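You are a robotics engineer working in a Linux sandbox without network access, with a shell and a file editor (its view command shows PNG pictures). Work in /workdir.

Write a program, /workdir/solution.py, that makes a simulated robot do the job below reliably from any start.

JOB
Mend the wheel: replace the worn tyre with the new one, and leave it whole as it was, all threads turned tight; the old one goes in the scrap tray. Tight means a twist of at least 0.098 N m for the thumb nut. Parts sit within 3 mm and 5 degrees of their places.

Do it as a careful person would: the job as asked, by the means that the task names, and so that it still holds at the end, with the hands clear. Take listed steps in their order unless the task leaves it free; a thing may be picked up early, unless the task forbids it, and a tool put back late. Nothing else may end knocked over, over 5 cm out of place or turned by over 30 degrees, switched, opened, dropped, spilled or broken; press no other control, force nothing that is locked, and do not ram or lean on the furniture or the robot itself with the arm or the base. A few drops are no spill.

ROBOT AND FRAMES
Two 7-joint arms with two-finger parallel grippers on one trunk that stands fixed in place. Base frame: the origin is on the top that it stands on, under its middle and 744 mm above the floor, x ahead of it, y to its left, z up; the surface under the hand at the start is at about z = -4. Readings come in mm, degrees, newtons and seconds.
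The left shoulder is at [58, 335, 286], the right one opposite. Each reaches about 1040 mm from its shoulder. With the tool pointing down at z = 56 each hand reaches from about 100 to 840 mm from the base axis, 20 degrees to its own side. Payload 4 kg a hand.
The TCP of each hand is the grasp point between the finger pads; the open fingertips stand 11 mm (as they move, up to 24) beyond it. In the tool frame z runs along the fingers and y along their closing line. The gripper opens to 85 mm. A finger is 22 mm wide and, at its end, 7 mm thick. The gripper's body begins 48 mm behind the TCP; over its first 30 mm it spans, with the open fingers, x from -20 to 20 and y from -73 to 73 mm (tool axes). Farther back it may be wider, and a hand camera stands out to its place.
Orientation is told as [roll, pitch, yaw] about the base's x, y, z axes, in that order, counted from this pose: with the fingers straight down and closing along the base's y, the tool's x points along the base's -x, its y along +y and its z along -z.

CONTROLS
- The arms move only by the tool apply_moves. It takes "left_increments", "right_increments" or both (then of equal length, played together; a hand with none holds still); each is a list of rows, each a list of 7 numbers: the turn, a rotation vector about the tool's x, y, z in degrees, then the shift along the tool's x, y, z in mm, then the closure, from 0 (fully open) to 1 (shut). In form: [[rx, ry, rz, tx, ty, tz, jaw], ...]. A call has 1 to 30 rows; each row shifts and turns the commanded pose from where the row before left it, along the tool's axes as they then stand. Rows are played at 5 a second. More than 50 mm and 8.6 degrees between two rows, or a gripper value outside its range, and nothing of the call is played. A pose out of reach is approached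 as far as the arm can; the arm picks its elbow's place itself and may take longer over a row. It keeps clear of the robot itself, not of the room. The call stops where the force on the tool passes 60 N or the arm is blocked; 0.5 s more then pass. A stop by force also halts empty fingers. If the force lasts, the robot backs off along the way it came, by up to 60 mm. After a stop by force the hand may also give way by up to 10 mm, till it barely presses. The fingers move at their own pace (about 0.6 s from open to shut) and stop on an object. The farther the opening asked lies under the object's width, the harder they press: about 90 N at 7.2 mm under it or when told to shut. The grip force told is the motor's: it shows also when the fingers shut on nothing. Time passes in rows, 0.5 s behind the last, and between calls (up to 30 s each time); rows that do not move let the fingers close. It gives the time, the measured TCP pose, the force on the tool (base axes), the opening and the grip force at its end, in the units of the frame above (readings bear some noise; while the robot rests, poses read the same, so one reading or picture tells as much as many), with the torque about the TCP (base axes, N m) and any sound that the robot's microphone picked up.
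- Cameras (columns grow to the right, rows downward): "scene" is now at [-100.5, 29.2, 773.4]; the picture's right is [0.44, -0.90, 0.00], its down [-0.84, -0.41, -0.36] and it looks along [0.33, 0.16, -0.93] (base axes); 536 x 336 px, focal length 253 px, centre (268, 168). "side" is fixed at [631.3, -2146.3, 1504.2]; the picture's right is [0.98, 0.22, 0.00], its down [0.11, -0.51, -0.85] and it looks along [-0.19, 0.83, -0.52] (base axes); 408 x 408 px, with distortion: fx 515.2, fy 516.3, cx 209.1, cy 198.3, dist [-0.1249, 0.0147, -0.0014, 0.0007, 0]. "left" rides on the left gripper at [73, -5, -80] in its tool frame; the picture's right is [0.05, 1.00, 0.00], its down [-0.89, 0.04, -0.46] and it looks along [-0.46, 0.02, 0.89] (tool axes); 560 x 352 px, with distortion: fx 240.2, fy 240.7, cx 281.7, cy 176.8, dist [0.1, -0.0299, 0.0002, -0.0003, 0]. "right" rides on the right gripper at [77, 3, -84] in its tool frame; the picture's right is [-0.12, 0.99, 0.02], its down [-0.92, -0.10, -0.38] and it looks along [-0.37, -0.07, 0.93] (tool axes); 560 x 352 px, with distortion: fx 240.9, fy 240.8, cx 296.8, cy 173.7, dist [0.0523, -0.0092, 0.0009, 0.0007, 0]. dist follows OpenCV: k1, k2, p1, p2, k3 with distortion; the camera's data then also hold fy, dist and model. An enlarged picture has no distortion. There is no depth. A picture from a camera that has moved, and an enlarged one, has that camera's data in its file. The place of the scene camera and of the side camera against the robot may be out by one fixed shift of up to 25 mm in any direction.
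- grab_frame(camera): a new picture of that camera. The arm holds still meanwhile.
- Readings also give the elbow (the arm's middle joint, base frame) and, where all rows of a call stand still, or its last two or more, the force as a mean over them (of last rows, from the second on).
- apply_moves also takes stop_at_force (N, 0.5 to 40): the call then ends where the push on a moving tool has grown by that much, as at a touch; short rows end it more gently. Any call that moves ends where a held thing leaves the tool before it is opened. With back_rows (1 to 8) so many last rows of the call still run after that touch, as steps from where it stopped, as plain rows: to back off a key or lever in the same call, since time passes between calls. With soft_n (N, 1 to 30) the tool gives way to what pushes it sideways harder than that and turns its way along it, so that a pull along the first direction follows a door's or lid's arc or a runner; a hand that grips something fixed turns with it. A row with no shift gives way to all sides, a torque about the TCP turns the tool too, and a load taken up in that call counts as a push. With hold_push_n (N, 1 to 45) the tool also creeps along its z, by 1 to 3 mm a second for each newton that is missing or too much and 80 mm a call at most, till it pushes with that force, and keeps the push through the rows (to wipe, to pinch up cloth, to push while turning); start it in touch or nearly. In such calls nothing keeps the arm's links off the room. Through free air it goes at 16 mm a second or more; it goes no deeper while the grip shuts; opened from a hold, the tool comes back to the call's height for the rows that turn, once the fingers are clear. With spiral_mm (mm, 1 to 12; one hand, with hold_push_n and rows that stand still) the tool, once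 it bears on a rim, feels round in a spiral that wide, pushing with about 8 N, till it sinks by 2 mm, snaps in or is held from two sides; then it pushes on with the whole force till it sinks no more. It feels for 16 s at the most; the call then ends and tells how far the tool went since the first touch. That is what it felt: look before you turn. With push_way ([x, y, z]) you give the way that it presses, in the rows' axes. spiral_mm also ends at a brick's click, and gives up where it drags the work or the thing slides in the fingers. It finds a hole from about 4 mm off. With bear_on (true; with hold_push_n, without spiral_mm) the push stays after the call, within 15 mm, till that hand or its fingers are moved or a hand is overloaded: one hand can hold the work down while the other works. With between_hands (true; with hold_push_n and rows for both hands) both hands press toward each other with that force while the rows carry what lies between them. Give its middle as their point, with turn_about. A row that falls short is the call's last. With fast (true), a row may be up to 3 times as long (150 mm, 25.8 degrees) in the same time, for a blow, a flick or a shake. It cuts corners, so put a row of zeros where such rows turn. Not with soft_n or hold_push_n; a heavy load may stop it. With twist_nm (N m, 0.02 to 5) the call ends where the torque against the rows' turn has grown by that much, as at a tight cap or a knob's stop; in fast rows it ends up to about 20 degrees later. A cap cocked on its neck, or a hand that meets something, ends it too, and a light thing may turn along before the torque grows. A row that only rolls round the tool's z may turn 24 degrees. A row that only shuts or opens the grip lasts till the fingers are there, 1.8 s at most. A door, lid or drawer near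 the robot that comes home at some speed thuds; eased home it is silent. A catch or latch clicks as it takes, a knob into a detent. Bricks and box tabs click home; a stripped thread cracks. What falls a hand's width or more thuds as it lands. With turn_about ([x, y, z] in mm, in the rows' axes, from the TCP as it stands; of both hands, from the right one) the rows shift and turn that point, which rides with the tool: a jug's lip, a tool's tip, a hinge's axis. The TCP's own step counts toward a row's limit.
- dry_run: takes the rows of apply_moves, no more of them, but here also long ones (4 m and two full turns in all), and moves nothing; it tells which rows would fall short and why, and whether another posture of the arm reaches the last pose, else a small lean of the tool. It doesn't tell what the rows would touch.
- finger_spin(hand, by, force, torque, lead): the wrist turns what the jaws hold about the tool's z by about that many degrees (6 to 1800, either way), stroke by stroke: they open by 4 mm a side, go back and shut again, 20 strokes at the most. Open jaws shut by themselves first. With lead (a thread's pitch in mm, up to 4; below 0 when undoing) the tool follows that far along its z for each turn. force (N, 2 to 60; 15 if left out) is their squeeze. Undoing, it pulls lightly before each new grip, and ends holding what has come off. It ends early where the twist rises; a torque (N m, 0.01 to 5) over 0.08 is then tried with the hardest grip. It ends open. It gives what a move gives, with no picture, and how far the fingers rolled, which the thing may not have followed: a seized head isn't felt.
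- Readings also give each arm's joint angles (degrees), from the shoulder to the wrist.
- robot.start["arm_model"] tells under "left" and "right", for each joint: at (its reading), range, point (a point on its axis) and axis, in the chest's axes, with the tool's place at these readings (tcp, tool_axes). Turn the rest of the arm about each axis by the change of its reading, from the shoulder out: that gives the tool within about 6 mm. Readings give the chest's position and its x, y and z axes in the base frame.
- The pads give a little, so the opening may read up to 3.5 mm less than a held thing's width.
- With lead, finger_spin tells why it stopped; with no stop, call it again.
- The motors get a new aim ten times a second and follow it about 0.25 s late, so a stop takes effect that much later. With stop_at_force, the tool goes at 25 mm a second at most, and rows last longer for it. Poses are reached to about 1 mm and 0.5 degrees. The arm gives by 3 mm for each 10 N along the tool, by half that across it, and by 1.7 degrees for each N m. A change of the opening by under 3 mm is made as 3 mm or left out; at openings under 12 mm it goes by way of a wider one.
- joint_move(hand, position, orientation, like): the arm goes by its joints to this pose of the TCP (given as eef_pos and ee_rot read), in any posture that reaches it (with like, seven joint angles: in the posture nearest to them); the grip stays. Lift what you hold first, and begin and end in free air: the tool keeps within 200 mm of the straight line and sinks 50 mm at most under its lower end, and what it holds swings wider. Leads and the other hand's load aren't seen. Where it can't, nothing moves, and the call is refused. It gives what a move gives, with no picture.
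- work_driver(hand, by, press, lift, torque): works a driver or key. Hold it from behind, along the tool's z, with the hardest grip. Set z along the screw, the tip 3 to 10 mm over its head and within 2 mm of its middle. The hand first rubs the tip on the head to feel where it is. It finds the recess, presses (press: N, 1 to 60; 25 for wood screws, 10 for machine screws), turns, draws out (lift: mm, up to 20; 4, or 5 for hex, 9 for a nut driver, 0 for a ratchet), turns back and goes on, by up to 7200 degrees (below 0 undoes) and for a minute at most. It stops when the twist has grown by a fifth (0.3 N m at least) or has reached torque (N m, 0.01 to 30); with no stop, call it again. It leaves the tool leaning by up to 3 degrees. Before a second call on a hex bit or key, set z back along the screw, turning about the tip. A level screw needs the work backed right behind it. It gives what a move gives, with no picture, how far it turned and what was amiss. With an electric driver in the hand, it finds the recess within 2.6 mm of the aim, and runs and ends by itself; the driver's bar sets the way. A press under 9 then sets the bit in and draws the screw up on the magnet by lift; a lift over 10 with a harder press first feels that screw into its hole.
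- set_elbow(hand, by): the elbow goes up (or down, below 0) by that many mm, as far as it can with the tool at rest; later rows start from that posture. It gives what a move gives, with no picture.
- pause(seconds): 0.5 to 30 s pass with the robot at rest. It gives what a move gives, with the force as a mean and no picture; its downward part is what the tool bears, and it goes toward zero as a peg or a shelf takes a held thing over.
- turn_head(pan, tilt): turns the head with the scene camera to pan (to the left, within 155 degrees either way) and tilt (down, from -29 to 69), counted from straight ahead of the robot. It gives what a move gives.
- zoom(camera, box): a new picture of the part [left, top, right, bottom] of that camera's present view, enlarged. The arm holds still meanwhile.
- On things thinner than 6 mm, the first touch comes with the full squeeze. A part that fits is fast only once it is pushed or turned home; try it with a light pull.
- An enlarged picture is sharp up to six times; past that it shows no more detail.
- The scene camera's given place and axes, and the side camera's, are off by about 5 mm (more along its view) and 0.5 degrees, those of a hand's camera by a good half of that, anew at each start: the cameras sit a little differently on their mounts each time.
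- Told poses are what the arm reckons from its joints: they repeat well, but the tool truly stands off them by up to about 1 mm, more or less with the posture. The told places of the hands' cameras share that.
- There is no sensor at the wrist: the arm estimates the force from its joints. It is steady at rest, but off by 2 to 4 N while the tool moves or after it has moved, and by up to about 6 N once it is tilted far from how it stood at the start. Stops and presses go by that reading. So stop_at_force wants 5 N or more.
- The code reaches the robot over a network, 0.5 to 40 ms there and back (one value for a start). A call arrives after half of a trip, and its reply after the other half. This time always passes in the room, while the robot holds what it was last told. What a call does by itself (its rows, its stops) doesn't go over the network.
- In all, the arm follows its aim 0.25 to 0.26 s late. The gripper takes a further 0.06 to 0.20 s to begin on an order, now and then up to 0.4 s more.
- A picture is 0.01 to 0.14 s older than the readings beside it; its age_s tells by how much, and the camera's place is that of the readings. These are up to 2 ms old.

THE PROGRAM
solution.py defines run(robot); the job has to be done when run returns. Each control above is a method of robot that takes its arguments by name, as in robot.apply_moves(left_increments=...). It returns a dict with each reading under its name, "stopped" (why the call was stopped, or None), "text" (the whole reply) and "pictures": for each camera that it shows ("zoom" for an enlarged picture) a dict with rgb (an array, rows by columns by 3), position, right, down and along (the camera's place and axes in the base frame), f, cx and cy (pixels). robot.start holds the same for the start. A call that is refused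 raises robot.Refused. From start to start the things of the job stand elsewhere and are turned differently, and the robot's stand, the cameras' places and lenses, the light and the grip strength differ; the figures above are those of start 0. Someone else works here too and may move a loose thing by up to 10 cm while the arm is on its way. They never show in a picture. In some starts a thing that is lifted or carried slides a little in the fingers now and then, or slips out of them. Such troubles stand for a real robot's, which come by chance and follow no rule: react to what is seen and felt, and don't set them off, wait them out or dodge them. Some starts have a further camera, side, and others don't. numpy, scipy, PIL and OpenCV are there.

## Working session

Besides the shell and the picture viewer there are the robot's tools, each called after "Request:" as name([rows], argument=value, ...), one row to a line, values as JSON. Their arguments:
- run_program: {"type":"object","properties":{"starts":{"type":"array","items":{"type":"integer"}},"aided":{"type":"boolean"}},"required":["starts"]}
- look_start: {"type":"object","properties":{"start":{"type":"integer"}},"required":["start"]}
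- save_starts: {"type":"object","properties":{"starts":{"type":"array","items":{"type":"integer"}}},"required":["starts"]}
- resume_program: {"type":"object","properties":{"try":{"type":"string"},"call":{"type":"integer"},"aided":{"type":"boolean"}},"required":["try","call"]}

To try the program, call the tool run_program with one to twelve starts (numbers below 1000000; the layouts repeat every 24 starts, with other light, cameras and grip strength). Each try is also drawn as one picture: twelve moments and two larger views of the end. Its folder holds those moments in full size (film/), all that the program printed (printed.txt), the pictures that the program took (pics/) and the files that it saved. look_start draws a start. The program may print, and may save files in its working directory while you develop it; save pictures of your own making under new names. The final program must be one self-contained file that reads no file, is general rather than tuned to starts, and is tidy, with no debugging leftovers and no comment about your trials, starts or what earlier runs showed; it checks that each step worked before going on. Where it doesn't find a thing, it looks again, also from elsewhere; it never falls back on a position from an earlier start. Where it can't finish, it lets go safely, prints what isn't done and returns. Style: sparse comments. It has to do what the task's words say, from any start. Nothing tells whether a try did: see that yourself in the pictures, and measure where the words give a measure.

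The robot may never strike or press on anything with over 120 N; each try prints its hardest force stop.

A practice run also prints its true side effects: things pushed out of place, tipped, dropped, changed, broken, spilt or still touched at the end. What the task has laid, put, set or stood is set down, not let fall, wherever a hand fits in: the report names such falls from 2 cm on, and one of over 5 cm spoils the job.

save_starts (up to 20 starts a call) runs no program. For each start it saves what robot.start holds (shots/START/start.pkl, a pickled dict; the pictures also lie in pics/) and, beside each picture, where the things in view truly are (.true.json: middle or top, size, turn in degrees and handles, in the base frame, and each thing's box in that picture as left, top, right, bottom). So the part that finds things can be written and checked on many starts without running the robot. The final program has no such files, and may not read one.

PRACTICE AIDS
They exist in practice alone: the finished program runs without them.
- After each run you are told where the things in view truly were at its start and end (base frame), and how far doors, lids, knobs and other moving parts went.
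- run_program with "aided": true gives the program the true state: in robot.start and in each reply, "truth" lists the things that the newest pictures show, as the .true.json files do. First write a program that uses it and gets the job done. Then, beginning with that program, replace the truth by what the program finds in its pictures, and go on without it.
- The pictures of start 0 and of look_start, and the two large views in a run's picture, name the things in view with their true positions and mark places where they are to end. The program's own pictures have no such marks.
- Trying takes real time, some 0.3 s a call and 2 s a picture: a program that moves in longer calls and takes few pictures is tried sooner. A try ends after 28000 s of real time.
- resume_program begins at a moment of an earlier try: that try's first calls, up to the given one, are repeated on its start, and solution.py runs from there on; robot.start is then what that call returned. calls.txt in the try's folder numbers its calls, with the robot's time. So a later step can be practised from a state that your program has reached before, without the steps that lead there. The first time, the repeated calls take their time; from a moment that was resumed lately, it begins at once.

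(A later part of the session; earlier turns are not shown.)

```bash
cd /workdir && cat src/30_shapes.py src/35_finding.py
```

```text
# Per kind: edge circles (radius, height) and solids (inner radius, outer radius, foot, top).
PROFILES = {
    "cap": ([(10, 0), (10, 11.7), (7, 14.8), (4.3, 0)], [(0, 10, 0, 11.7), (0, 7, 11.7, 14.8)]),
    "nut": ([(17.1, 0.8), (16.2, 10.8), (4.3, 10.7)], [(4.3, 17, 0, 10), (4.3, 16.2, 10, 10.8)]),
    "spacer": ([(13, 0.3), (13, 7.9), (4.3, 7.8)], [(4.3, 13, 0, 7.9)]),
    "rim": ([(56.7, 15), (17.7, 38.8), (4.5, 38.8)], [(0, 56.7, 0, 15), (0, 26, 15, 27), (4.5, 17.7, 27, 38.8)]),
    "tyre": ([(73.6, 24.4), (50.3, 25.6)], [(50.3, 75.8, 5, 20), (50.3, 73.6, 0, 24.4), (50.3, 70, 0, 25.6)]),
    "wheel": ([(56.7, 30), (10, 86.2), (7, 89.3)],
              [(0, 56.7, 0, 30), (0, 26.5, 30, 42), (0, 18.5, 42, 76), (0, 10, 76, 86.2), (0, 7, 86.2, 89.3)]),
}
# The evenly coloured ring that each shows from above: inner radius, outer radius, height.
FACES = {"cap": (0, 10, 8), "nut": (6, 17, 8), "spacer": (6, 13, 6), "rim": (30, 56, 15),
         "tyre": (52, 73, 24), "wheel": (30, 56, 30)}
# Heights over the face of the inner rim that bears the tyre.
SEATS = {"tyre": 0.0, "rim": 15.0, "spacer": 54.0, "nut": 62.7, "cap": 74.4}
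BENCH, HUB_TOP, THREAD_START, AXLE_TIP, CAP_TOP = -33.7, 10.7, 69.8, 82.0, 89.3
TRAY_HALF, TRAY_HEIGHT, TRAY_FLOOR = 99.3, 25.0, 4.0
USUAL_SCALE = 0.96


class Shape:
    """The edges and the bulk of a thing, about the middle of its foot."""

    def __init__(self, kind, scale, dots=None):
        self.kind, self.scale = kind, scale
        points, tangents = [], []
        if kind == "tray":
            self.solids = np.zeros((0, 4))
            self.radius, self.height = TRAY_HALF * scale * 1.36, TRAY_HEIGHT * scale
            self.face = np.array([0, TRAY_HALF, TRAY_HEIGHT / 2]) * scale
            for side in np.arange(4) * 90.0:
                along = heading(side + 90)
                for offset in np.linspace(-80, 80, 24):
                    points.append([heading(side) * TRAY_HALF + along * offset + UP * (TRAY_HEIGHT - 1)])
                    tangents.append([along])
        else:
            rings, solids = PROFILES[kind]
            self.solids = np.array(solids, float) * scale
            self.radius, self.height = self.solids[:, 1].max(), self.solids[:, 3].max()
            self.face = np.array(FACES[kind]) * scale
            circles = [(UP * z, r, int(20 + 10 * np.sqrt(r))) for r, z in rings]
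            if dots is not None:
                circles += [(heading(dots + 60.0 * k) * 38.96 + UP * rings[0][1], 7.47, 20) for k in range(6)]
            for centre, r, count in circles:
                angles = np.arange(count) * 360.0 / count
                points.append(centre + r * heading(angles))
                tangents.append(heading(angles + 90))
        self.points, self.tangents = np.vstack(points) * scale, np.vstack(tangents)

    def hull(self):
        ring = heading(np.arange(0.0, 360, 15 if self.radius > 30 else 45))
        return np.vstack([r * ring + z * UP for _, r, *ends in self.solids for z in ends])

    def unshadowed(self, eye):
        """Which edge points an eye (in the thing's frame) sees past the thing itself."""
        rays = eye - self.points
        rays /= length(rays)[:, None]
        steps = np.geomspace(0.5, 2.5 * max(self.radius, self.height), 40)
        spots = self.points[:, None] + rays[:, None] * steps[:, None]
        r, z = length(spots[..., :2]), spots[..., 2]
        blocked = np.zeros(len(rays), bool)
        for inner, outer, foot, top in self.solids:
            blocked |= ((r > inner + 0.2) & (r < outer - 0.2) & (z > foot) & (z < top - 0.1)).any(1)
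        return ~blocked


class Pose:
    """Where a thing is; support is the share of its visible edges that a picture bears out."""

    def __init__(self, at, axes=None, support=0.0):
        self.at = np.array(at, float)
        self.axes = np.eye(3) if axes is None else axes
        self.support = support

    def moved(self, step):
        return Pose(self.at + step[:3], turn(step[3:]) @ self.axes)

    def place(self, points):
        return points @ self.axes.T + self.at

    def within(self, at, axes):
        return Pose(axes.T @ (self.at - at), axes.T @ self.axes, self.support)

    def carried_by(self, at, axes):
        return Pose(at + axes @ self.at, axes @ self.axes, self.support)

    def tilt(self):
        return np.degrees(np.arccos(np.clip(self.axes[2, 2], -1, 1)))


def surroundings(shape, pose, margin):
    ring = (shape.radius + margin) * heading(np.arange(0.0, 360, 30))
    return pose.place(np.vstack([ring - margin / 2 * UP, ring + min(shape.height, 27) * UP, [(shape.height + margin) * UP]]))


def outline(view, shape, pose):
    """The visible edge points (thing's frame), with their pixels and normals."""
    seen = shape.unshadowed(pose.axes.T @ (view.eye - pose.at))
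    pixels = view.project(pose.place(shape.points))
    along = view.project(pose.place(shape.points + 0.1 * shape.tangents)) - pixels
    normals = along[:, ::-1] * [1, -1] / (length(along)[:, None] + 1e-9)
    keep = seen & view.shows(pixels)
    return shape.points[keep], pixels[keep], normals[keep], seen.sum()


def nearest_edges(view, pixels, normals, reach):
    """Offsets along the normals to the best nearby edge, and whether there is one."""
    offsets = np.arange(-reach - 1, reach + 1.1, 0.5)
    tones = view.sample(pixels[:, None] + offsets[:, None] * normals[:, None], view.tones(0.9))
    slope = length(tones[:, 2:] - tones[:, :-2])
    peak = (slope[:, 1:-1] >= slope[:, :-2]) & (slope[:, 1:-1] >= slope[:, 2:])
    merit = peak * np.sqrt(slope[:, 1:-1]) * np.exp(-0.5 * (offsets[2:-2] / reach) ** 2)
    rows, k = np.arange(len(pixels)), merit.argmax(1) + 1
    a, b, c = slope[rows, k - 1], slope[rows, k], slope[rows, k + 1]
    found = peak[rows, k - 1] & (b > 0.022)
    return offsets[k + 1] + 0.25 * np.clip((a - c) / (a - 2 * b + c - 1e-9), -1, 1), found


def refine(view, shape, pose, freedom, reaches=(5, 3, 2, 1.5)):
    """Fits the pose to the picture's edges; the rows of freedom are the likely ways to be off."""
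    state = np.zeros(len(freedom))
    for reach in reaches:
        points, pixels, normals, _ = outline(view, shape, pose.moved(state @ freedom))
        if len(points) < 12:
            return Pose(pose.at, pose.axes)
        offsets, found = nearest_edges(view, pixels, normals, reach)
        slopes = np.column_stack([
            np.sum((view.project(pose.moved(state @ freedom + 0.01 * row).place(points)) - pixels) * normals, 1)
            for row in freedom]) / 0.01
        step = np.zeros(len(freedom))
        for spread in (reach, reach / 2, reach / 3, reach / 4):
            weights = found / (1 + ((offsets - slopes @ step) / spread) ** 2) ** 2
            step = np.linalg.solve(slopes.T @ (slopes * weights[:, None]) + 2 * np.eye(len(step)),
                                   slopes.T @ (weights * offsets) - 2 * state)
        state = state + step
    pose = pose.moved(state @ freedom)
    points, pixels, normals, total = outline(view, shape, pose)
    if len(points) >= 12:
        offsets, found = nearest_edges(view, pixels, normals, 3)
        close = abs(offsets) < max(1.0, 0.3 / view.pixel_size(pose.at))
        pose.support = np.sum(found & close) / max(len(points), 0.45 * total)
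    return pose


def fit(view, shape, pose, freedom, tries=1500):
    """Searches the poses that freedom allows, and refines the most promising ones."""
    points, pixels, normals, _ = outline(view, shape, pose)
    if len(points) < 12:
        return Pose(pose.at, pose.axes)
    steps = np.random.default_rng(0).normal(size=(tries, len(freedom))) @ freedom
    steps *= np.linspace(0, 1, tries)[:, None] ** 0.5
    spots = np.einsum("nij,kj->nki", turn(steps[:, 3:]), points @ pose.axes.T) + pose.at + steps[:, None, :3]
    pixels, tones = view.project(spots), view.tones(1.5)

    def change(way):
        return length(view.sample(pixels + 2 * way, tones) - view.sample(pixels - 2 * way, tones))

    merit = np.tanh(np.maximum(change(normals) - 1.5 * change(normals[:, ::-1] * [1, -1]), 0) / 0.15).mean(1)
    starts = steps[[0, *np.argsort(-merit)[:5]]]
    return max((refine(view, shape, pose.moved(step), freedom) for step in starts), key=lambda p: p.support)


def sight(view, shape, pose, freedom, tries=1500):
    """A fit that keeps to the given height if it nearly can, as a picture tells distance least well."""
    ray = (pose.at - view.eye) / length(pose.at - view.eye)
    seen = fit(view, shape, pose, np.vstack([freedom, [*(2 * ray), 0, 0, 0]]), tries)
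    seen.at = seen.at - ray * np.clip((seen.at[2] - pose.at[2]) / ray[2], -4.5, 4.5)
    return seen


def freedoms(x, y, z, about_x=0.0, about_y=0.0, about_z=0.0, axes=np.eye(3), lever=np.zeros(3)):
    """Shifts along the axes and turns about them; lever leads from the pivot to the thing."""
    rows = np.diag([x, y, z, about_x, about_y, about_z]).astype(float) @ np.kron(np.eye(2), axes.T)
    rows[:, :3] += np.cross(np.radians(rows[:, 3:]), lever)
    return rows[length(rows) > 0]


def dot_phase(view, pose, shape):
    """The bearing of the rim's six dots."""
    angles = np.arange(0.0, 360, 2)
    face = PROFILES[shape.kind][0][0][1]
    pixels = view.project(pose.place((38.96 * heading(angles) + UP * face) * shape.scale))
    facing = abs(wrap(angles - bearing(pose.axes.T @ (view.eye - pose.at)))) < 120
    keep = view.shows(pixels) & facing
    light = view.sample(pixels)[:, 1]
    return np.degrees(np.angle(np.sum((keep * (np.median(light) - light)) * np.exp(6j * np.radians(angles))))) / 6


def grid(centre, reach, step):
    line = np.arange(-round(reach / step), round(reach / step) + 1) * step
    return centre + np.stack(np.broadcast_arrays(line[:, None], line, 0.0), -1)


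def ramp(values, low, high):
    return np.clip((values - low) / (high - low), 0, 1)


def colours(view, points):
    """Lightness, warmth and redness at the points, and whether the picture shows them."""
    pixels = view.project(points)
    red, green, blue = np.moveaxis(np.log(np.exp(view.sample(pixels, view.tones(0.9))) - 48), -1, 0)
    steep = view.eye[2] - points[..., 2] > 0.45 * length(view.eye - points)
    return np.stack([green, red - blue, red - green], -1), view.shows(pixels) & steep


def paints(view, points):
    """How grey and how red the points look against the bench's wood, and whether they are shown."""
    colour, shown = colours(view, points)
    _, warmth, redness = np.moveaxis(colour - view.wood, -1, 0)
    red = ramp(redness - 0.3 * np.maximum(warmth, 0), 0.08, 0.2)
    return ramp(-warmth / view.wood_warmth, 0.25, 0.6) * (1 - red), red, shown


def share(values, shown, mask, least=0.4):
    """The mean of the values under a mask that slides over them."""
    mask = mask.astype(np.float32) / mask.sum()
    total, seen = (cv2.filter2D(np.float32(v), -1, mask, borderType=cv2.BORDER_CONSTANT) for v in (values * shown, shown))
    return total / np.maximum(seen, least)


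def peaks(score, least, spread, count):
    found = np.argwhere((score == ndimage.maximum_filter(score, int(spread))) & (score > least))
    return sorted(map(tuple, found), key=lambda cell: -score[cell])[:count]


def find_wheel(view):
    """The whole wheel: a white disc between a dark tyre and an orange middle."""
    points = grid(55 * UP, 900, 4)
    colour, shown = colours(view, points)
    blue = colour @ [1, -1, 1]
    r = length(grid(0, 76, 4))
    middle, disc, tyre = (share(blue, shown, (r >= a) & (r < b), 0.01) for a, b in ((0, 22), (30, 52), (58, 70)))
    score = (disc - np.maximum(middle, tyre)) * (share(1, shown, r < 70, 1) > 0.7)
    shape, poses = Shape("wheel", USUAL_SCALE), []
    for cell in peaks(score, 0.12, 25, 3):
        poses.append(fit(view, shape, Pose(points[cell] - 29 * UP), freedoms(3, 3, 0), 200))
        poses[-1].support *= score[cell]
    return max(poses, key=lambda pose: pose.support, default=None)


def patches(view, shape, near, reach):
    """Places near a point with the thing's colour and size, each with its likeness and the share in view."""
    step = max(shape.radius / 16, reach / 500)
    points = grid(near + shape.face[2] * UP, reach + 2 * shape.radius, step)
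    grey, red, shown = paints(view, points)
    paint = red if shape.kind in ("cap", "tray") else grey
    r = length(grid(0, 1.9 * shape.radius, step))
    inner, outer, _ = shape.face
    margin = 0.12 * shape.radius + 5
    around = (r > shape.radius + margin) & (r < shape.radius + 2 * margin) | (r < inner - 20)
    score = share(paint, shown, (r >= inner) & (r < outer)) - 0.8 * share(paint, shown, around, 0.01)
    seen = share(1, shown, r < shape.radius, 1)
    return [(at_height(points[cell], near[2]), score[cell], seen[cell]) for cell in peaks(score, 0.3, 1.5 * shape.radius / step, 4)]


def find(view, shape, near, reach):
    """The poses at which a picture shows such a thing lying level with a given point."""
    slack, poses = 2 + 0.07 * shape.radius, []
    ways = freedoms(slack, slack, 1.5, about_z=12 * (shape.kind == "tray"))
    for at, likeness, seen in patches(view, shape, near, reach):
        pose = max((fit(view, shape, Pose(at, turn(yaw * UP)), ways, 500)
                    for yaw in ((0, 30, 60) if shape.kind == "tray" else (0,))), key=lambda pose: pose.support)
        if pose.support > 0.55:
            poses.append(Pose(pose.at, pose.axes, (pose.support + likeness) / 2 * (0.7 + 0.3 * seen)))
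    return poses


def edge_maps(view, spread):
    """For eight directions in the picture, the strength of nearby edges that run that way."""
    dy, dx = np.gradient(view.tones(1.5), axis=(0, 1))
    doubled = -np.sum((dx + 1j * dy) ** 2, -1)
    strength = np.tanh(np.sqrt(abs(doubled)) / 0.03)
    maps = [np.float32(strength * ramp(np.cos(np.angle(doubled) - k * np.pi / 4), 0.4, 0.9)) for k in range(8)]
    return np.array([cv2.blur(cv2.dilate(m, np.ones((spread, spread))), (spread, spread)) - 0.5 * cv2.blur(np.float32(strength), (21, 21))
                     for m in maps])


def find_fallen(view, shape, near, reach, ground):
    """Poses at any tilt for a thing near a point; ground gives the height of what bears it."""
    rng, large = np.random.default_rng(0), shape.radius > 30
    maps = np.where(view.open, edge_maps(view, 7 if large else 3), 0.15)
    maps = np.pad(maps, ((0, 0), (1, 1), (1, 1)))
    some = slice(None, None, len(shape.points) // 36)
    tilts = {"cap": (0, 0, 90, 90, 90, 90, 180), "tyre": (0,), "rim": (0,)}.get(shape.kind, (0, 0, 90))
    areas = [(near, reach)] * 20 + [(at, 8 + 0.3 * shape.radius) for at, _, _ in patches(view, shape, near, 1.5 * reach)]
    tried = []
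    for centre, spread in areas:
        angles = rng.choice(tilts, 4000) + rng.choice((0, 8, 22), 4000) * rng.normal(size=4000)
        axes = turn(heading(rng.uniform(0, 360, 4000)) * angles[:, None]).transpose(0, 2, 1)
        at = at_height(centre, 0) + heading(rng.uniform(0, 360, (4000, 1))) * spread * rng.random((4000, 1, 1)) ** 0.7
        hull = at + shape.hull() @ axes
        at[:, 0, 2] = (ground(hull) - hull[..., 2]).max(1)
        pixels = view.project(at + shape.points[some] @ axes)
        ways = bearing(view.project(at + (shape.points + shape.tangents)[some] @ axes) - pixels)
        x, y = np.moveaxis(np.clip(pixels + 1.5, 0, view.size + 1).astype(int), -1, 0)
        tried += zip(maps[np.round(ways / 22.5).astype(int) % 8, y, x].mean(1), at[:, 0], axes.transpose(0, 2, 1))
    starts, slack = [], 1.5 + 0.05 * shape.radius
    for _, at, axes in sorted(tried, key=lambda entry: -entry[0])[:1500]:
        if len(starts) < 20 and all(length(at - pose.at) > 4 * slack or axes[:, 2] @ pose.axes[:, 2] < 0.9 for pose in starts):
            starts.append(Pose(at, axes))
    poses = [fit(view, shape, pose, freedoms(slack, slack, slack, 7, 7, axes=pose.axes), 500) for pose in starts]
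    return [pose for pose in poses if pose.support > 0.5]


def lodge(view, shape, pose, ground):
    """Fits a fallen thing so that it rests on the ground, and level unless the picture says otherwise."""
    level = turn(np.degrees(np.cross(pose.axes[:, 2], UP)) * np.sign(pose.axes[2, 2])) @ pose.axes
    fits = [fit(view, shape, pose, freedoms(2, 2, 2, 5, 5, axes=pose.axes))]
    if abs(pose.axes[2, 2]) > 0.9:
        fits.append(fit(view, shape, Pose(pose.at, level), freedoms(2, 2, 2)))
        fits[1].support += 0.08
    seen = max(fits, key=lambda pose: pose.support)
    hull, ray = seen.place(shape.hull()), seen.at - view.eye
    lift = (ground(hull) - hull[:, 2]).max()
    if abs(lift) < 10:
        seen.at = seen.at + ray * lift / ray[2]
    else:
        seen.support -= 0.1
    return seen


class Bench:
    """The bench top as a map: its edges, its bare wood, and what else stands on it."""

    STEP = 6.0

    def __init__(self, view, wheel):
        self.lay_out(wheel, wheel[2] + BENCH * USUAL_SCALE)
        self.inside = self.bare = abs(length(self.cells - wheel) - 150) < 50
        self.warmth = 1.0
        self.tint(view)
        white, shown = colours(view, wheel + 29 * UP + 49 * heading(np.arange(0.0, 360, 5)))
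        self.warmth = max(view.wood[1] - np.percentile(white[shown, 1], 30), 0.25)
        self.normals = self.offsets = None

    def lay_out(self, middle, z):
        self.middle, self.z = middle, z
        self.cells = grid(at_height(middle, z), 1000, self.STEP)

    def tint(self, view):
        """Notes the wood's colour in a picture, as each has a cast of its own."""
        colour, shown = colours(view, self.cells[self.bare])
        if shown.sum() < 30:
            colour, shown = colours(view, self.cells[self.inside])
        colour = colour[shown] if shown.any() else colour
        colour = colour[::len(colour) // 400 + 1]
        alike = length(colour[:, None, 1:] - colour[:, 1:]) < 0.07
        wooden = (colour[:, 1] > 0.15) & (colour[:, 2] < 0.85 * colour[:, 1])
        view.wood = np.median(colour[alike[np.argmax(alike.sum(1) * (0.2 + wooden))]], 0)
        view.wood_warmth = self.warmth
        return view

    def woods(self, view):
        grey, red, shown = paints(view, self.cells)
        return (np.maximum(grey, red) < 0.5) & shown, shown

    def borders(self, view):
        """Where the wood ends in a picture: places, outward bearings and weights."""
        colour, shown = colours(view, self.cells)
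        smooth = cv2.GaussianBlur((colour - view.wood) * [1, 2, 4], (0, 0), 1.3)
        wood = ramp(np.hypot(smooth[..., 1] / self.warmth, 3 * (smooth[..., 2] - 0.9 * smooth[..., 1])), 0.75, 0.35)
        dx, dy = np.gradient(smooth, axis=(0, 1))
        cells = np.argwhere((length(np.hypot(dx, dy)) > 0.015) & ndimage.binary_erosion(shown, iterations=3))
        ways = np.degrees(np.angle(np.sum((dx + 1j * dy)[tuple(cells.T)] ** 2, -1))) / 2
        cells, ways = np.vstack([cells, cells]), np.hstack([ways, ways + 180])
        hop = np.round(2.6 * heading(ways)[:, :2]).astype(int)
        before, beyond = tuple((cells - hop).T), tuple((cells + hop).T)
        weights = wood[before] * (1 - 0.5 * wood[beyond]) * ramp(length(smooth[before] - smooth[beyond]), 0.06, 0.2)
        return np.column_stack([self.cells[tuple(cells.T)] - self.middle, ways, weights])[weights > 0]

    def trace(self, views):
        """Finds the rectangle that the innermost straight borders of the wood form."""
        borders = np.vstack([self.borders(view) for view in views])
        offsets = np.arange(0, 1000, self.STEP)
        feet = np.array([*SHOULDERS.values(), np.zeros(3)]) - self.middle

        def votes(angle):
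            alike = borders[abs(wrap(borders[:, 3] - angle)) < 12]
            counts = np.histogram(alike[:, :3] @ heading(angle), np.append(offsets, 1e3) - 3, weights=alike[:, 4])[0]
            counts = ndimage.gaussian_filter1d(counts, 1) - ndimage.gaussian_filter1d(counts, 6)
            possible = offsets > max((feet @ heading(angle)).max() - 25, 50)
            inner = np.maximum.accumulate(np.append(np.zeros(5), (counts * possible)[:-5]))
            return np.where(possible, counts - 0.8 * inner, -1e6), counts.max()

        def pair(angle, low, high):
            (ahead, a), (behind, b), span = votes(angle), votes(angle + 180), offsets[:, None] + offsets
            total = np.where((span > low) & (span < high), ahead[:, None] + behind, -1e6)
            i, j = np.unravel_index(total.argmax(), total.shape)
            return total[i, j] + a + b, offsets[i], offsets[j]

        fits = [(angle, pair(angle, 690, 790), pair(angle + 90, 1250, 1400)) for angle in np.arange(0.0, 180)]
        angle, across, along = max(fits, key=lambda entry: entry[1][0] + entry[2][0])
        self.normals = heading(angle + np.array([0.0, 180, 90, 270]))
        self.offsets = np.array(across[1:] + along[1:]) + self.normals @ self.middle
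        self.inside = self.margin(self.cells) > 0
        self.bare = self.inside & np.any([self.woods(view)[0] for view in views], 0)

    def margin(self, points):
        return (self.offsets - points @ self.normals.T).min(-1)

    def fixtures(self, views, known):
        """Tall prisms over whatever stands on the bench besides the known bodies, and the wall behind it."""
        wood, other, red = (np.zeros_like(self.inside) for _ in range(3))
        for view in views:
            whole, view.open = view.open, view.open.copy()
            for body in known:
                view.hide(body.corners)
            bare, shown = self.woods(view)
            wood, other, red = wood | bare, other | shown, red | shown & (paints(view, self.cells)[1] > 0.5)
            view.open = whole
        taken = other & ~wood & (self.margin(self.cells) > 25)
        taken = ndimage.binary_closing(taken, iterations=2)
        taken = ndimage.binary_opening(taken, length(grid(0, 5, 1)) < 5) | ndimage.binary_opening(taken & red, iterations=3)
        labels, count = ndimage.label(taken)
        hulls = []
        for label in 1 + np.argsort(-np.bincount(labels.ravel(), minlength=count + 1)[1:]):
            blob = ndimage.binary_dilation(labels == label, iterations=6, mask=other & ~wood & self.inside)
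            hull = cv2.approxPolyDP(cv2.convexHull(np.float32(self.cells[blob][:, :2])), 4, True)[:, 0]
            hulls.append(np.column_stack([hull, np.full(len(hull), self.z)]))
        back = np.argmin((self.offsets - self.normals @ hulls[0].mean(0))[:2]) if hulls else 0
        blocks = [prism(hull, None if k else -self.normals[back]) for k, hull in enumerate(hulls)]
        return blocks, Block([self.normals[back] * (self.offsets[back] - 15)], [-self.normals[back]])


def prism(foot, facing=None):
    """A tall body over an outline; with facing, it leans back from that side as the leaflet does."""
    sides = np.roll(foot, -1, 0) - foot
    normals, top = heading(bearing(sides) - 90), foot + 300 * UP
    slopes = [UP]
    if facing is not None:
        front = normals[np.argmax(length(sides) * (normals @ facing > 0.8))]
        top = top - np.maximum(160 - (foot @ front).max() + foot @ front, 0)[:, None] * front
        slopes.append((300 * front + 160 * UP) / 340)
    return Block(np.vstack([foot, top]), np.vstack([normals, heading(np.arange(0.0, 360, 30)), slopes]))
```

```bash
cd /workdir && cat src/40_bodies.py src/50_arm.py
```

```text
BALL = np.array([(x, y, z) for x in (-1, 0, 1) for y in (-1, 0, 1) for z in (-1, 0, 1) if x or y or z], float)
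BALL /= length(BALL)[:, None] * 0.95


class Capsule:
    def __init__(self, a, b, radius):
        self.a, self.b, self.radius = np.array(a, float), np.array(b, float), radius
        self.corners = np.vstack([self.a + radius * BALL, self.b + radius * BALL])

    def distance(self, points):
        along, offset = self.b - self.a, points - self.a
        share = np.clip(offset @ along / (along @ along + 1e-9), 0, 1)
        return length(offset - share[..., None] * along) - self.radius


class Drum:
    """An upright cylinder from the bench up, hollow if it has a bore."""

    def __init__(self, at, radius, top, bore=0.0):
        self.at, self.radius, self.top, self.bore = np.array(at[:2], float), radius, top, bore or -np.inf
        ring = radius * heading(np.arange(0.0, 360, 20))
        self.corners = np.vstack([ring + at_height(at, 0), ring + at_height(at, top)])

    def distance(self, points):
        r = length(points[..., :2] - self.at)
        out, over = np.maximum(r - self.radius, self.bore - r), points[..., 2] - self.top
        return np.where((out > 0) & (over > 0), np.hypot(out, over), np.maximum(out, over))


class Block:
    """A convex body, given by its corners and the outward normals of its faces."""

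    def __init__(self, corners, normals):
        self.corners, self.normals = np.array(corners, float), np.array(normals, float)
        self.offsets = (self.corners @ self.normals.T).max(0)

    def distance(self, points):
        return (points @ self.normals.T - self.offsets).max(-1)


SHOULDERS = {"left": np.array([60.0, 330, 286]), "right": np.array([60.0, -330, 286])}
UPPER_ARM, FOREARM, WRIST = 420.8, 314.3, 309.5
MAST = [Drum((0, 0), 68, 16), Drum((0, 0), 60, 72), Drum((0, 0), 46, 135),
        Capsule((62, 0, 143), (-85, 0, 143), 33), Capsule((-75, 0, 135), (-85, 0, 135), 44),
        Capsule((0, 0, 160), (-130, 0, 590), 28)]
HEAD = [Capsule((-130, 0, 590), (-160, 0, 690), 28), Capsule((-160, 0, 720), (-140, 0, 800), 70)]
COLUMNS = [body for s in SHOULDERS.values()
           for body in (Drum(s, 68, 10), Drum(s, 52, 290), Capsule(s, s, 64),
                        Capsule(at_height(s, 20) - (25, 0, 0), at_height(s, 90) - (25, 0, 0), 42))]


def posture(side, tcp, axes):
    """The elbow-up posture for tool poses: joint angles, elbow, wrist and the room left to the limits."""
    shoulder = SHOULDERS[side]
    wrist = tcp - WRIST * axes[..., 2]
    offset = wrist - shoulder
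    span = length(offset)
    d = np.clip(span, 120, UPPER_ARM + FOREARM - 0.1)
    bend = np.arccos((d * d - UPPER_ARM ** 2 - FOREARM ** 2) / (2 * UPPER_ARM * FOREARM))
    lift = np.arccos(offset[..., 2] / span) - np.arccos((UPPER_ARM ** 2 + d * d - FOREARM ** 2) / (2 * UPPER_ARM * d))
    swing = bearing(offset)
    out, across = heading(swing), heading(swing + 90)
    elbow = shoulder + UPPER_ARM * (np.sin(lift)[..., None] * out + np.cos(lift)[..., None] * UP)
    forward = np.sin(lift + bend)[..., None] * out + np.cos(lift + bend)[..., None] * UP
    hand = np.stack([np.cross(across, forward), across, forward], -2) @ (axes * [-1, -1, 1])
    twist = np.degrees(np.arctan2(hand[..., 1, 2], hand[..., 0, 2]))
    flex = np.degrees(np.arccos(np.clip(hand[..., 2, 2], -1, 1)))
    roll = np.degrees(np.arctan2(hand[..., 2, 1], -hand[..., 2, 0]))
    sign = 1 if side == "left" else -1
    joints = np.stack([-sign * swing, np.degrees(lift), 0 * swing, np.degrees(bend),
                       sign * twist, flex, sign * roll], -1)
    room = np.min([span - 243, 732 - span, length(offset[..., :2]) - 150, 2 * (160 - abs(swing)),
                   2 * (168 - abs(roll)), 2 * (116 - flex), 75 - abs(twist),
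                   np.maximum(4 * (np.degrees(lift) - 3), 6)], 0)
    return joints, elbow, wrist, room


def hand_balls(opening, camera):
    """Spheres (x, y, z, radius) in the tool frame that cover the hand and its camera."""
    tip, half = fingertip(opening), opening / 2
    balls = [(0, 0, -88, 40), (0, 0, -135, 44), (0, 0, -185, 44), (0, 0, -245, 44), (0, 0, -305, 52), (48, 0, -120, 24)]
    for sign in (1, -1):
        balls += [(0, sign * (half + 5), tip - 12, 12), (0, sign * (half + 12), tip - 38, 17),
                  (0, sign * (0.5 * half + 32), -45, 21), (0, sign * 50, -75, 23), (50, sign * 22, -165, 28),
                  (camera[0] + 5, camera[1] + sign * 12, camera[2] - 11, 21),
                  (camera[0] + 5, camera[1] + sign * 34, camera[2] - 11, 21)]
    return np.array(balls, float)


def load_balls(shape, grasp):
    """Spheres in the tool frame that cover a held thing."""
    r = min(shape.radius, 14.0)
    ring = (shape.radius - r) * heading(np.arange(0.0, 360, 20 if shape.radius > 30 else 360)) + UP * min(r, shape.height / 2)
    return np.column_stack([grasp.place(ring), np.full(len(ring), r)])


class Space:
    """Tells where an arm, with its hand and load, has room, and finds ways through it.

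    A state is (x, y, z, yaw, lean) of the tool.
    """

    STEP, TURN = 28.0, 18.0

    def __init__(self, side, balls, bodies, limb_bodies):
        self.side, self.balls, self.bodies, self.limb_bodies = side, balls, bodies, limb_bodies
        self.excuses = []

    def gaps(self, tcp, axes):
        """For each pose, the room to the arm's limits and then to each body; 60 stands for plenty."""
        tcp = np.atleast_2d(tcp)
        axes = np.broadcast_to(axes, (max(len(tcp), axes.size // 9), 3, 3))
        tcp = np.broadcast_to(tcp, (len(axes), 3))
        gaps = np.full((1 + len(self.bodies) + len(self.limb_bodies), len(tcp)), 60.0, np.float32)
        _, elbow, wrist, gaps[0] = posture(self.side, tcp, axes)
        live = np.flatnonzero(gaps[0] > -40)
        elbow, wrist = elbow[live, None], wrist[live, None]
        centres = tcp[live, None] + self.balls[:, :3] @ axes[live].transpose(0, 2, 1)
        limbs = np.concatenate([elbow + (SHOULDERS[self.side] - elbow) * np.linspace(0, 0.6, 5)[:, None],
                                elbow + (wrist - elbow) * np.linspace(0.2, 0.8, 4)[:, None]], 1)
        rows = iter(gaps[1:])
        for bodies, points, radii in ((self.bodies, centres, self.balls[:, 3]), (self.limb_bodies, limbs, 50)):
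            middle = (points.min(1) + points.max(1)) / 2
            extent = (length(points - middle[:, None]) + radii).max(1) + 45
            for body, row in zip(bodies, rows):
                near = body.distance(middle) < extent
                row[live[near]] = (body.distance(points[near]) - radii).min(1)
        for place, allowance in self.excuses:
            gaps += allowance * ramp(length(tcp - place), 260, 60)
        return gaps

    def room(self, tcp, axes):
        return self.gaps(tcp, axes).min(0)

    def excuse(self, tcp, axes):
        """Accepts how near a pose is to things, so that a way out of it can be found."""
        self.excuses.append((tcp, np.maximum(9 - self.gaps(tcp, axes), 0)))

    def state_room(self, states):
        return self.room(states[:, :3], pointing_down(states[:, 3], states[:, 4]))

    def path_room(self, path):
        lines = [np.linspace(a, b, int(abs((b - a) / [8, 8, 12, 5, 4]).max()) + 2) for a, b in zip(path, path[1:])]
        return self.state_room(np.vstack(lines)).min()

    def route(self, start, goal, levels):
        """States that lead to the goal by way of one or more of the levels, or None."""
        ends = np.array([start, goal], float)
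        ends[:, 3] = np.unwrap(ends[:, 3], period=360)
        ample, leans = min(20, self.state_room(ends).min() - 3), np.unique(ends[:, 4])
        paths = []
        for z in levels:
            for lean in leans:
                paths.append(ends[[0, 0, 1, 1]])
                paths[-1][1:3, 2::2] = z, lean
                if self.path_room(paths[-1]) >= ample:
                    return paths[-1]
        for heights, leans in ((levels[:3], leans), (levels, np.union1d(leans, [0]))):
            states = self.search(ends, np.unique(heights), leans)
            paths += [] if states is None else [self.straighten(states)]
            best = max(paths, key=self.path_room)
            if self.path_room(best) >= min(ample, 8):
                return best
        return best if self.path_room(best) > 1 else None

    def straighten(self, states):
        rooms, kept = self.state_room(states), [0]
        while kept[-1] < len(states) - 1:
            i = kept[-1]
            kept.append(next((j for j in range(len(states) - 1, i, -1)
                              if self.path_room(states[[i, j]]) >= min(30, rooms[i:j + 1].min() - 1)), i + 1))
        return states[kept]

    def search(self, ends, heights, leans, least=3.0):
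        """The cheapest chain of grid states between two states; the less room, the dearer."""
        x, y, _ = SHOULDERS[self.side]
        states = np.stack(np.meshgrid(np.arange(x - 500, x + 830, self.STEP), np.arange(y - 830, y + 830, self.STEP),
                                      heights, np.arange(0, 360, self.TURN), leans, indexing="ij"), -1)
        index = np.arange(states.size // 5, dtype=np.int32).reshape(states.shape[:-1])
        states = np.vstack([states.reshape(-1, 5), ends])
        rooms = np.full(len(states), -np.inf)
        places = states[index[..., 0, 0], :3]
        open_air = np.min([body.distance(places + 90 * UP) for body in self.bodies], 0) > 0
        wanted = np.append(index[open_air & (abs(length(places[..., :2] - (x, y)) - 460) < 390)], [-2, -1])
        for part in np.array_split(wanted, len(wanted) // 5000 + 1):
            rooms[part] = self.state_room(states[part])
        free, toll = rooms >= least, 1 + (40 / (np.clip(rooms - least, 0, 60) + 5)) ** 2
        moves = [(i - 1, j - 1, 0, k - 1, 0) for i, j, k in np.ndindex(3, 3, 3)][14:] + [(0, 0, 1, 0, 0), (0, 0, 0, 0, 1)]
        here = np.flatnonzero(free[:-2])
        links = []
        for there in [np.roll(index, move, range(5)).ravel()[here] for move in moves] + [0 * here + index.size + k for k in (0, 1)]:
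            gap = states[here] - states[there]
            level = np.hypot(length(gap[:, :2]) / self.STEP, wrap(gap[:, 3]) / self.TURN)
            tiers = np.searchsorted(heights, states[here, 2]) - np.searchsorted(heights, states[there, 2])
            keep = free[there] & (level < 1.9) & (abs(tiers) <= (there < index.size))
            cost = (level + abs(gap[:, 2]) / self.STEP + abs(gap[:, 4]) / 6 + 0.01) * (toll[here] + toll[there])
            links.append((cost[keep], here[keep], there[keep]))
        cost, here, there = map(np.concatenate, zip(*links))
        graph = sparse.csr_matrix((cost, (here, there)), shape=(len(states),) * 2)
        cost, before = dijkstra(graph, directed=False, indices=index.size + 1, return_predecessors=True)
        if not np.isfinite(cost[index.size]):
            return None
        chain = [index.size]
        while chain[-1] != index.size + 1:
            chain.append(before[chain[-1]])
        states = states[chain]
        states[:, 3] = np.unwrap(states[:, 3], period=360)
        return states


class Arm:
    """One arm with its gripper and hand camera."""

    def __init__(self, robot, side):
        self.robot, self.side = robot, side
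        self.model = robot.start["arm_model"][side]
        self.chest = np.array(robot.start["chest position"])
        self.sound = ""
        self.read(robot.start)
        self.aim, self.aim_axes, self.width = self.tcp, self.axes, min(self.opening, 85.0)
        self.lens = View(robot.start["pictures"][side])
        self.mount = Pose(self.lens.eye, self.lens.axes).within(self.tcp, self.axes)
        self.mount_error = np.zeros(6)
        self.load = self.grasp = self.lost_at = None

    def read(self, reply):
        self.reply = reply
        self.tcp = np.array(reply[self.side + "_eef_pos"])
        self.axes = Rotation.from_euler("xyz", reply[self.side + "_ee_rot"], degrees=True).as_matrix() @ TOOL_DOWN
        self.force = np.array(reply[self.side + "_contact_force"])
        self.opening = reply[self.side + "_opening"]
        self.squeeze = reply[self.side + "_gripper_force"]
        self.joints = np.array(reply[self.side + "_joint angles"])
        self.stopped = reply["stopped"]
        if "heard: " in reply.get("text", ""):
            self.sound = reply["text"].split("heard: ")[1].split("\n")[0]
        log_reply(self)  # dev

    def call(self, control, **arguments):
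        """Runs a control that moves the tool by itself."""
        self.read(getattr(self.robot, control)(hand=self.side, **arguments))
        self.aim, self.aim_axes = self.tcp, self.axes

    def lean(self):
        return np.degrees(np.arcsin(np.clip(self.aim_axes[2, 0], -1, 1)))

    def joint_points(self):
        axes, shift, points = np.eye(3), np.zeros(3), []
        for point, axis, change in zip(self.model["point"], self.model["axis"], self.joints - self.model["at"]):
            points.append(axes @ point + shift + self.chest)
            joint = turn(np.array(axis) * change)
            axes, shift = axes @ joint, shift + axes @ (point - joint @ point)
        return points

    def limbs(self):
        points = self.joint_points()
        return [Capsule(points[1], points[3], 56), Capsule(points[3], points[5], 52)]

    def bodies(self):
        camera = self.tcp + self.axes @ (self.mount.at + (5, 0, -11))
        sideways = self.axes[:, 1]
        return self.limbs() + [
            Capsule(self.tcp - WRIST * self.axes[:, 2], self.tcp - 70 * self.axes[:, 2], 56),
            Capsule(self.tcp - 25 * self.axes[:, 2] - 35 * sideways, self.tcp - 25 * self.axes[:, 2] + 35 * sideways, 48),
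            Capsule(camera - 30 * sideways, camera + 30 * sideways, 32)]

    def balls(self):
        balls = hand_balls(self.opening, self.mount.at)
        return balls if self.load is None else np.vstack([balls, load_balls(self.load, self.grasp)])

    def rows_to(self, tcp, axes, step):
        spin, shift = turn_between(self.aim_axes, axes), tcp - self.aim
        count = int(max(1, np.ceil(length(shift) / step), np.ceil(length(spin) / 8)))
        return [[*(spin / count).tolist(), *((self.aim_axes @ turn(spin * k / count)).T @ shift / count).tolist(),
                 1 - self.width / 85] for k in range(count)]

    def play(self, rows, **options):
        """Plays rows and follows the commanded pose; tells whether they all ran."""
        for first in range(0, len(rows), 30):
            part = rows[first:first + 30]
            self.read(self.robot.apply_moves(**{self.side + "_increments": part}, **options))
            begin = self.aim
            for row in part:
                self.aim, self.aim_axes = self.aim + self.aim_axes @ row[3:6], self.aim_axes @ turn(row[:3])
            if self.stopped and "on the row's line" in self.stopped:
                way = self.aim - begin
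                self.aim = begin + way * ((self.tcp - begin) @ way) / (way @ way + 1e-9)
                if length(turn_between(self.aim_axes, self.axes)) > 1.5:
                    self.aim_axes = self.axes
                return False
            if self.stopped or "out of reach" in self.reply["text"] or "hold_push_n" in options:
                self.aim, self.aim_axes = self.tcp, self.axes
                return False
        return True

    def move(self, tcp, axes=None, step=40.0, touch=None):
        """A straight move; with touch, it ends at that force. Tells whether it ran to its end."""
        options = {} if touch is None else {"stop_at_force": touch}
        done = self.play(self.rows_to(tcp, self.aim_axes if axes is None else axes, step), **options)
        self.check_load()
        if done and length(self.force) < 7 and length(self.tcp - self.aim) < 4:
            self.aim = self.aim + 0.25 * (self.tcp - self.aim)
            self.aim_axes = self.aim_axes @ turn(0.25 * turn_between(self.aim_axes, self.axes))
        return done

    def settle(self, tcp, axes=None, within=0.45):
        """Moves, then trims until the measured pose is close to the one asked."""
        self.move(tcp, axes, step=15)
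        for _ in range(4):
            error = tcp - self.tcp
            if length(error[:2]) < within and abs(error[2]) < 0.7 or length(error) > 5:
                break
            self.play(self.rows_to(self.aim + 0.8 * error, self.aim_axes, 10))
        self.check_load()

    def rise(self, by, step=25.0):
        return self.move(self.aim + by * UP, step=step)

    def jaws(self, width):
        self.width = float(np.clip(width, 0, 85))
        for _ in range(3):
            before = self.opening
            self.play([[0, 0, 0, 0, 0, 0, 1 - self.width / 85]])
            if abs(self.opening - self.width) < 3.2 or self.squeeze > 8 or abs(self.opening - before) < 0.3:
                break

    def clasp(self, width, force):
        """Shuts the fingers on a thing of that width until they press with that force; tells whether they hold it."""
        for pinch in (4.5, 8, 14):
            self.jaws(width - pinch)
            if self.squeeze > force or self.opening < width - 6:
                break
        return self.squeeze > 8 and -4.5 < self.opening - width < 4

    def release(self, width):
        self.load = self.grasp = None
        self.jaws(width)

    def check_load(self):
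        if self.load is not None and self.squeeze < 4 and self.opening < self.width + 1.5:
            self.lost_at = self.grasp.carried_by(self.tcp, self.axes).at
            kind, self.load, self.grasp = self.load.kind, None, None
            raise Lost(f"the {kind} slipped out of the fingers")

    def sweep(self, tcp, yaw, lean, begin):
        """A straight move that turns the long way, too, from the yaw it begins with."""
        start, leaning, legs = self.aim, self.lean(), int(abs(yaw - begin) // 150) + 1
        if length(tcp - start) < 0.5 and length(turn_between(self.aim_axes, pointing_down(yaw, lean))) < 0.5:
            return True
        return all(self.move(start + (tcp - start) * share,
                             pointing_down(begin + (yaw - begin) * share, leaning + (lean - leaning) * share),
                             step=40 if self.load is None else 28) for share in np.arange(1, legs + 1) / legs)

    def raise_elbow(self):
        if length(posture(self.side, self.tcp, self.axes)[1] - self.joint_points()[3]) > 75:
            self.call("set_elbow", by=100)

    def repose(self):
        """Goes back to the plain elbow-up posture, if the joints have wandered far from it."""
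        joints, _, _, room = posture(self.side, self.tcp, self.axes)
        if room > 0 and abs(joints - self.joints).max() > 45:
            angles = Rotation.from_matrix(self.axes @ TOOL_DOWN).as_euler("xyz", degrees=True)
            with suppress(self.robot.Refused):
                self.call("joint_move", position=self.tcp.tolist(), orientation=angles.tolist(), like=joints.tolist())

    def camera(self, tcp, axes):
        return Pose(self.mount.at + self.mount_error[:3], turn(self.mount_error[3:]) @ self.mount.axes).carried_by(tcp, axes)

    def remount(self, view):
        camera = self.camera(view.tcp, view.tool)
        view.eye, view.axes = camera.at, camera.axes

    def hide_fingers(self, view):
        tip, half = fingertip(self.opening), self.opening / 2
        pad = [(half - 0.5, tip + 0.5), (half + 9, tip + 0.5), (half + 15, tip - 6), (half - 0.5, tip - 38), (half + 22, tip - 38)]
        links = [(half, tip - 38), (half + 32, tip - 38), (5, -72), (78, -72)]
        for sign in (1, -1):
            for depth, section in ((11.5, pad), (21, links)):
                corners = np.array([(x, sign * y, z) for x in (-depth, depth) for y, z in section])
                view.hide(corners @ view.tool.T + view.tcp)

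    def look(self, around=None):
        """A picture from the hand; enlarged to the given points, if any."""
        picture = None
        if around is not None:
            self.lens.tcp, self.lens.tool = self.tcp, self.axes
            self.remount(self.lens)
            picture = enlarge(self.robot, self.side, self.lens, around)
        view = View(picture or self.robot.grab_frame(camera=self.side)["pictures"][self.side])
        view.tool = view.axes @ self.mount.axes.T
        view.tcp = view.eye - view.tool @ self.mount.at
        self.remount(view)
        self.hide_fingers(view)
        return view


def enlarge(robot, camera, view, points):
    """An enlarged picture that holds the points, or None where that gains nothing."""
    pixels = view.project(points)
    middle, half = (pixels.min(0) + pixels.max(0)) / 2, np.maximum(np.ptp(pixels, axis=0), 0.45 * view.size) / 2
    low, high = np.maximum(middle - half, 0), np.minimum(middle + half, view.size)
    if (high - low).min() < 20 or ((high - low) / view.size).max() > 0.85:
        return None
    return robot.zoom(camera=camera, box=[int(v) for v in (*low, *high)])["pictures"]["zoom"]
```

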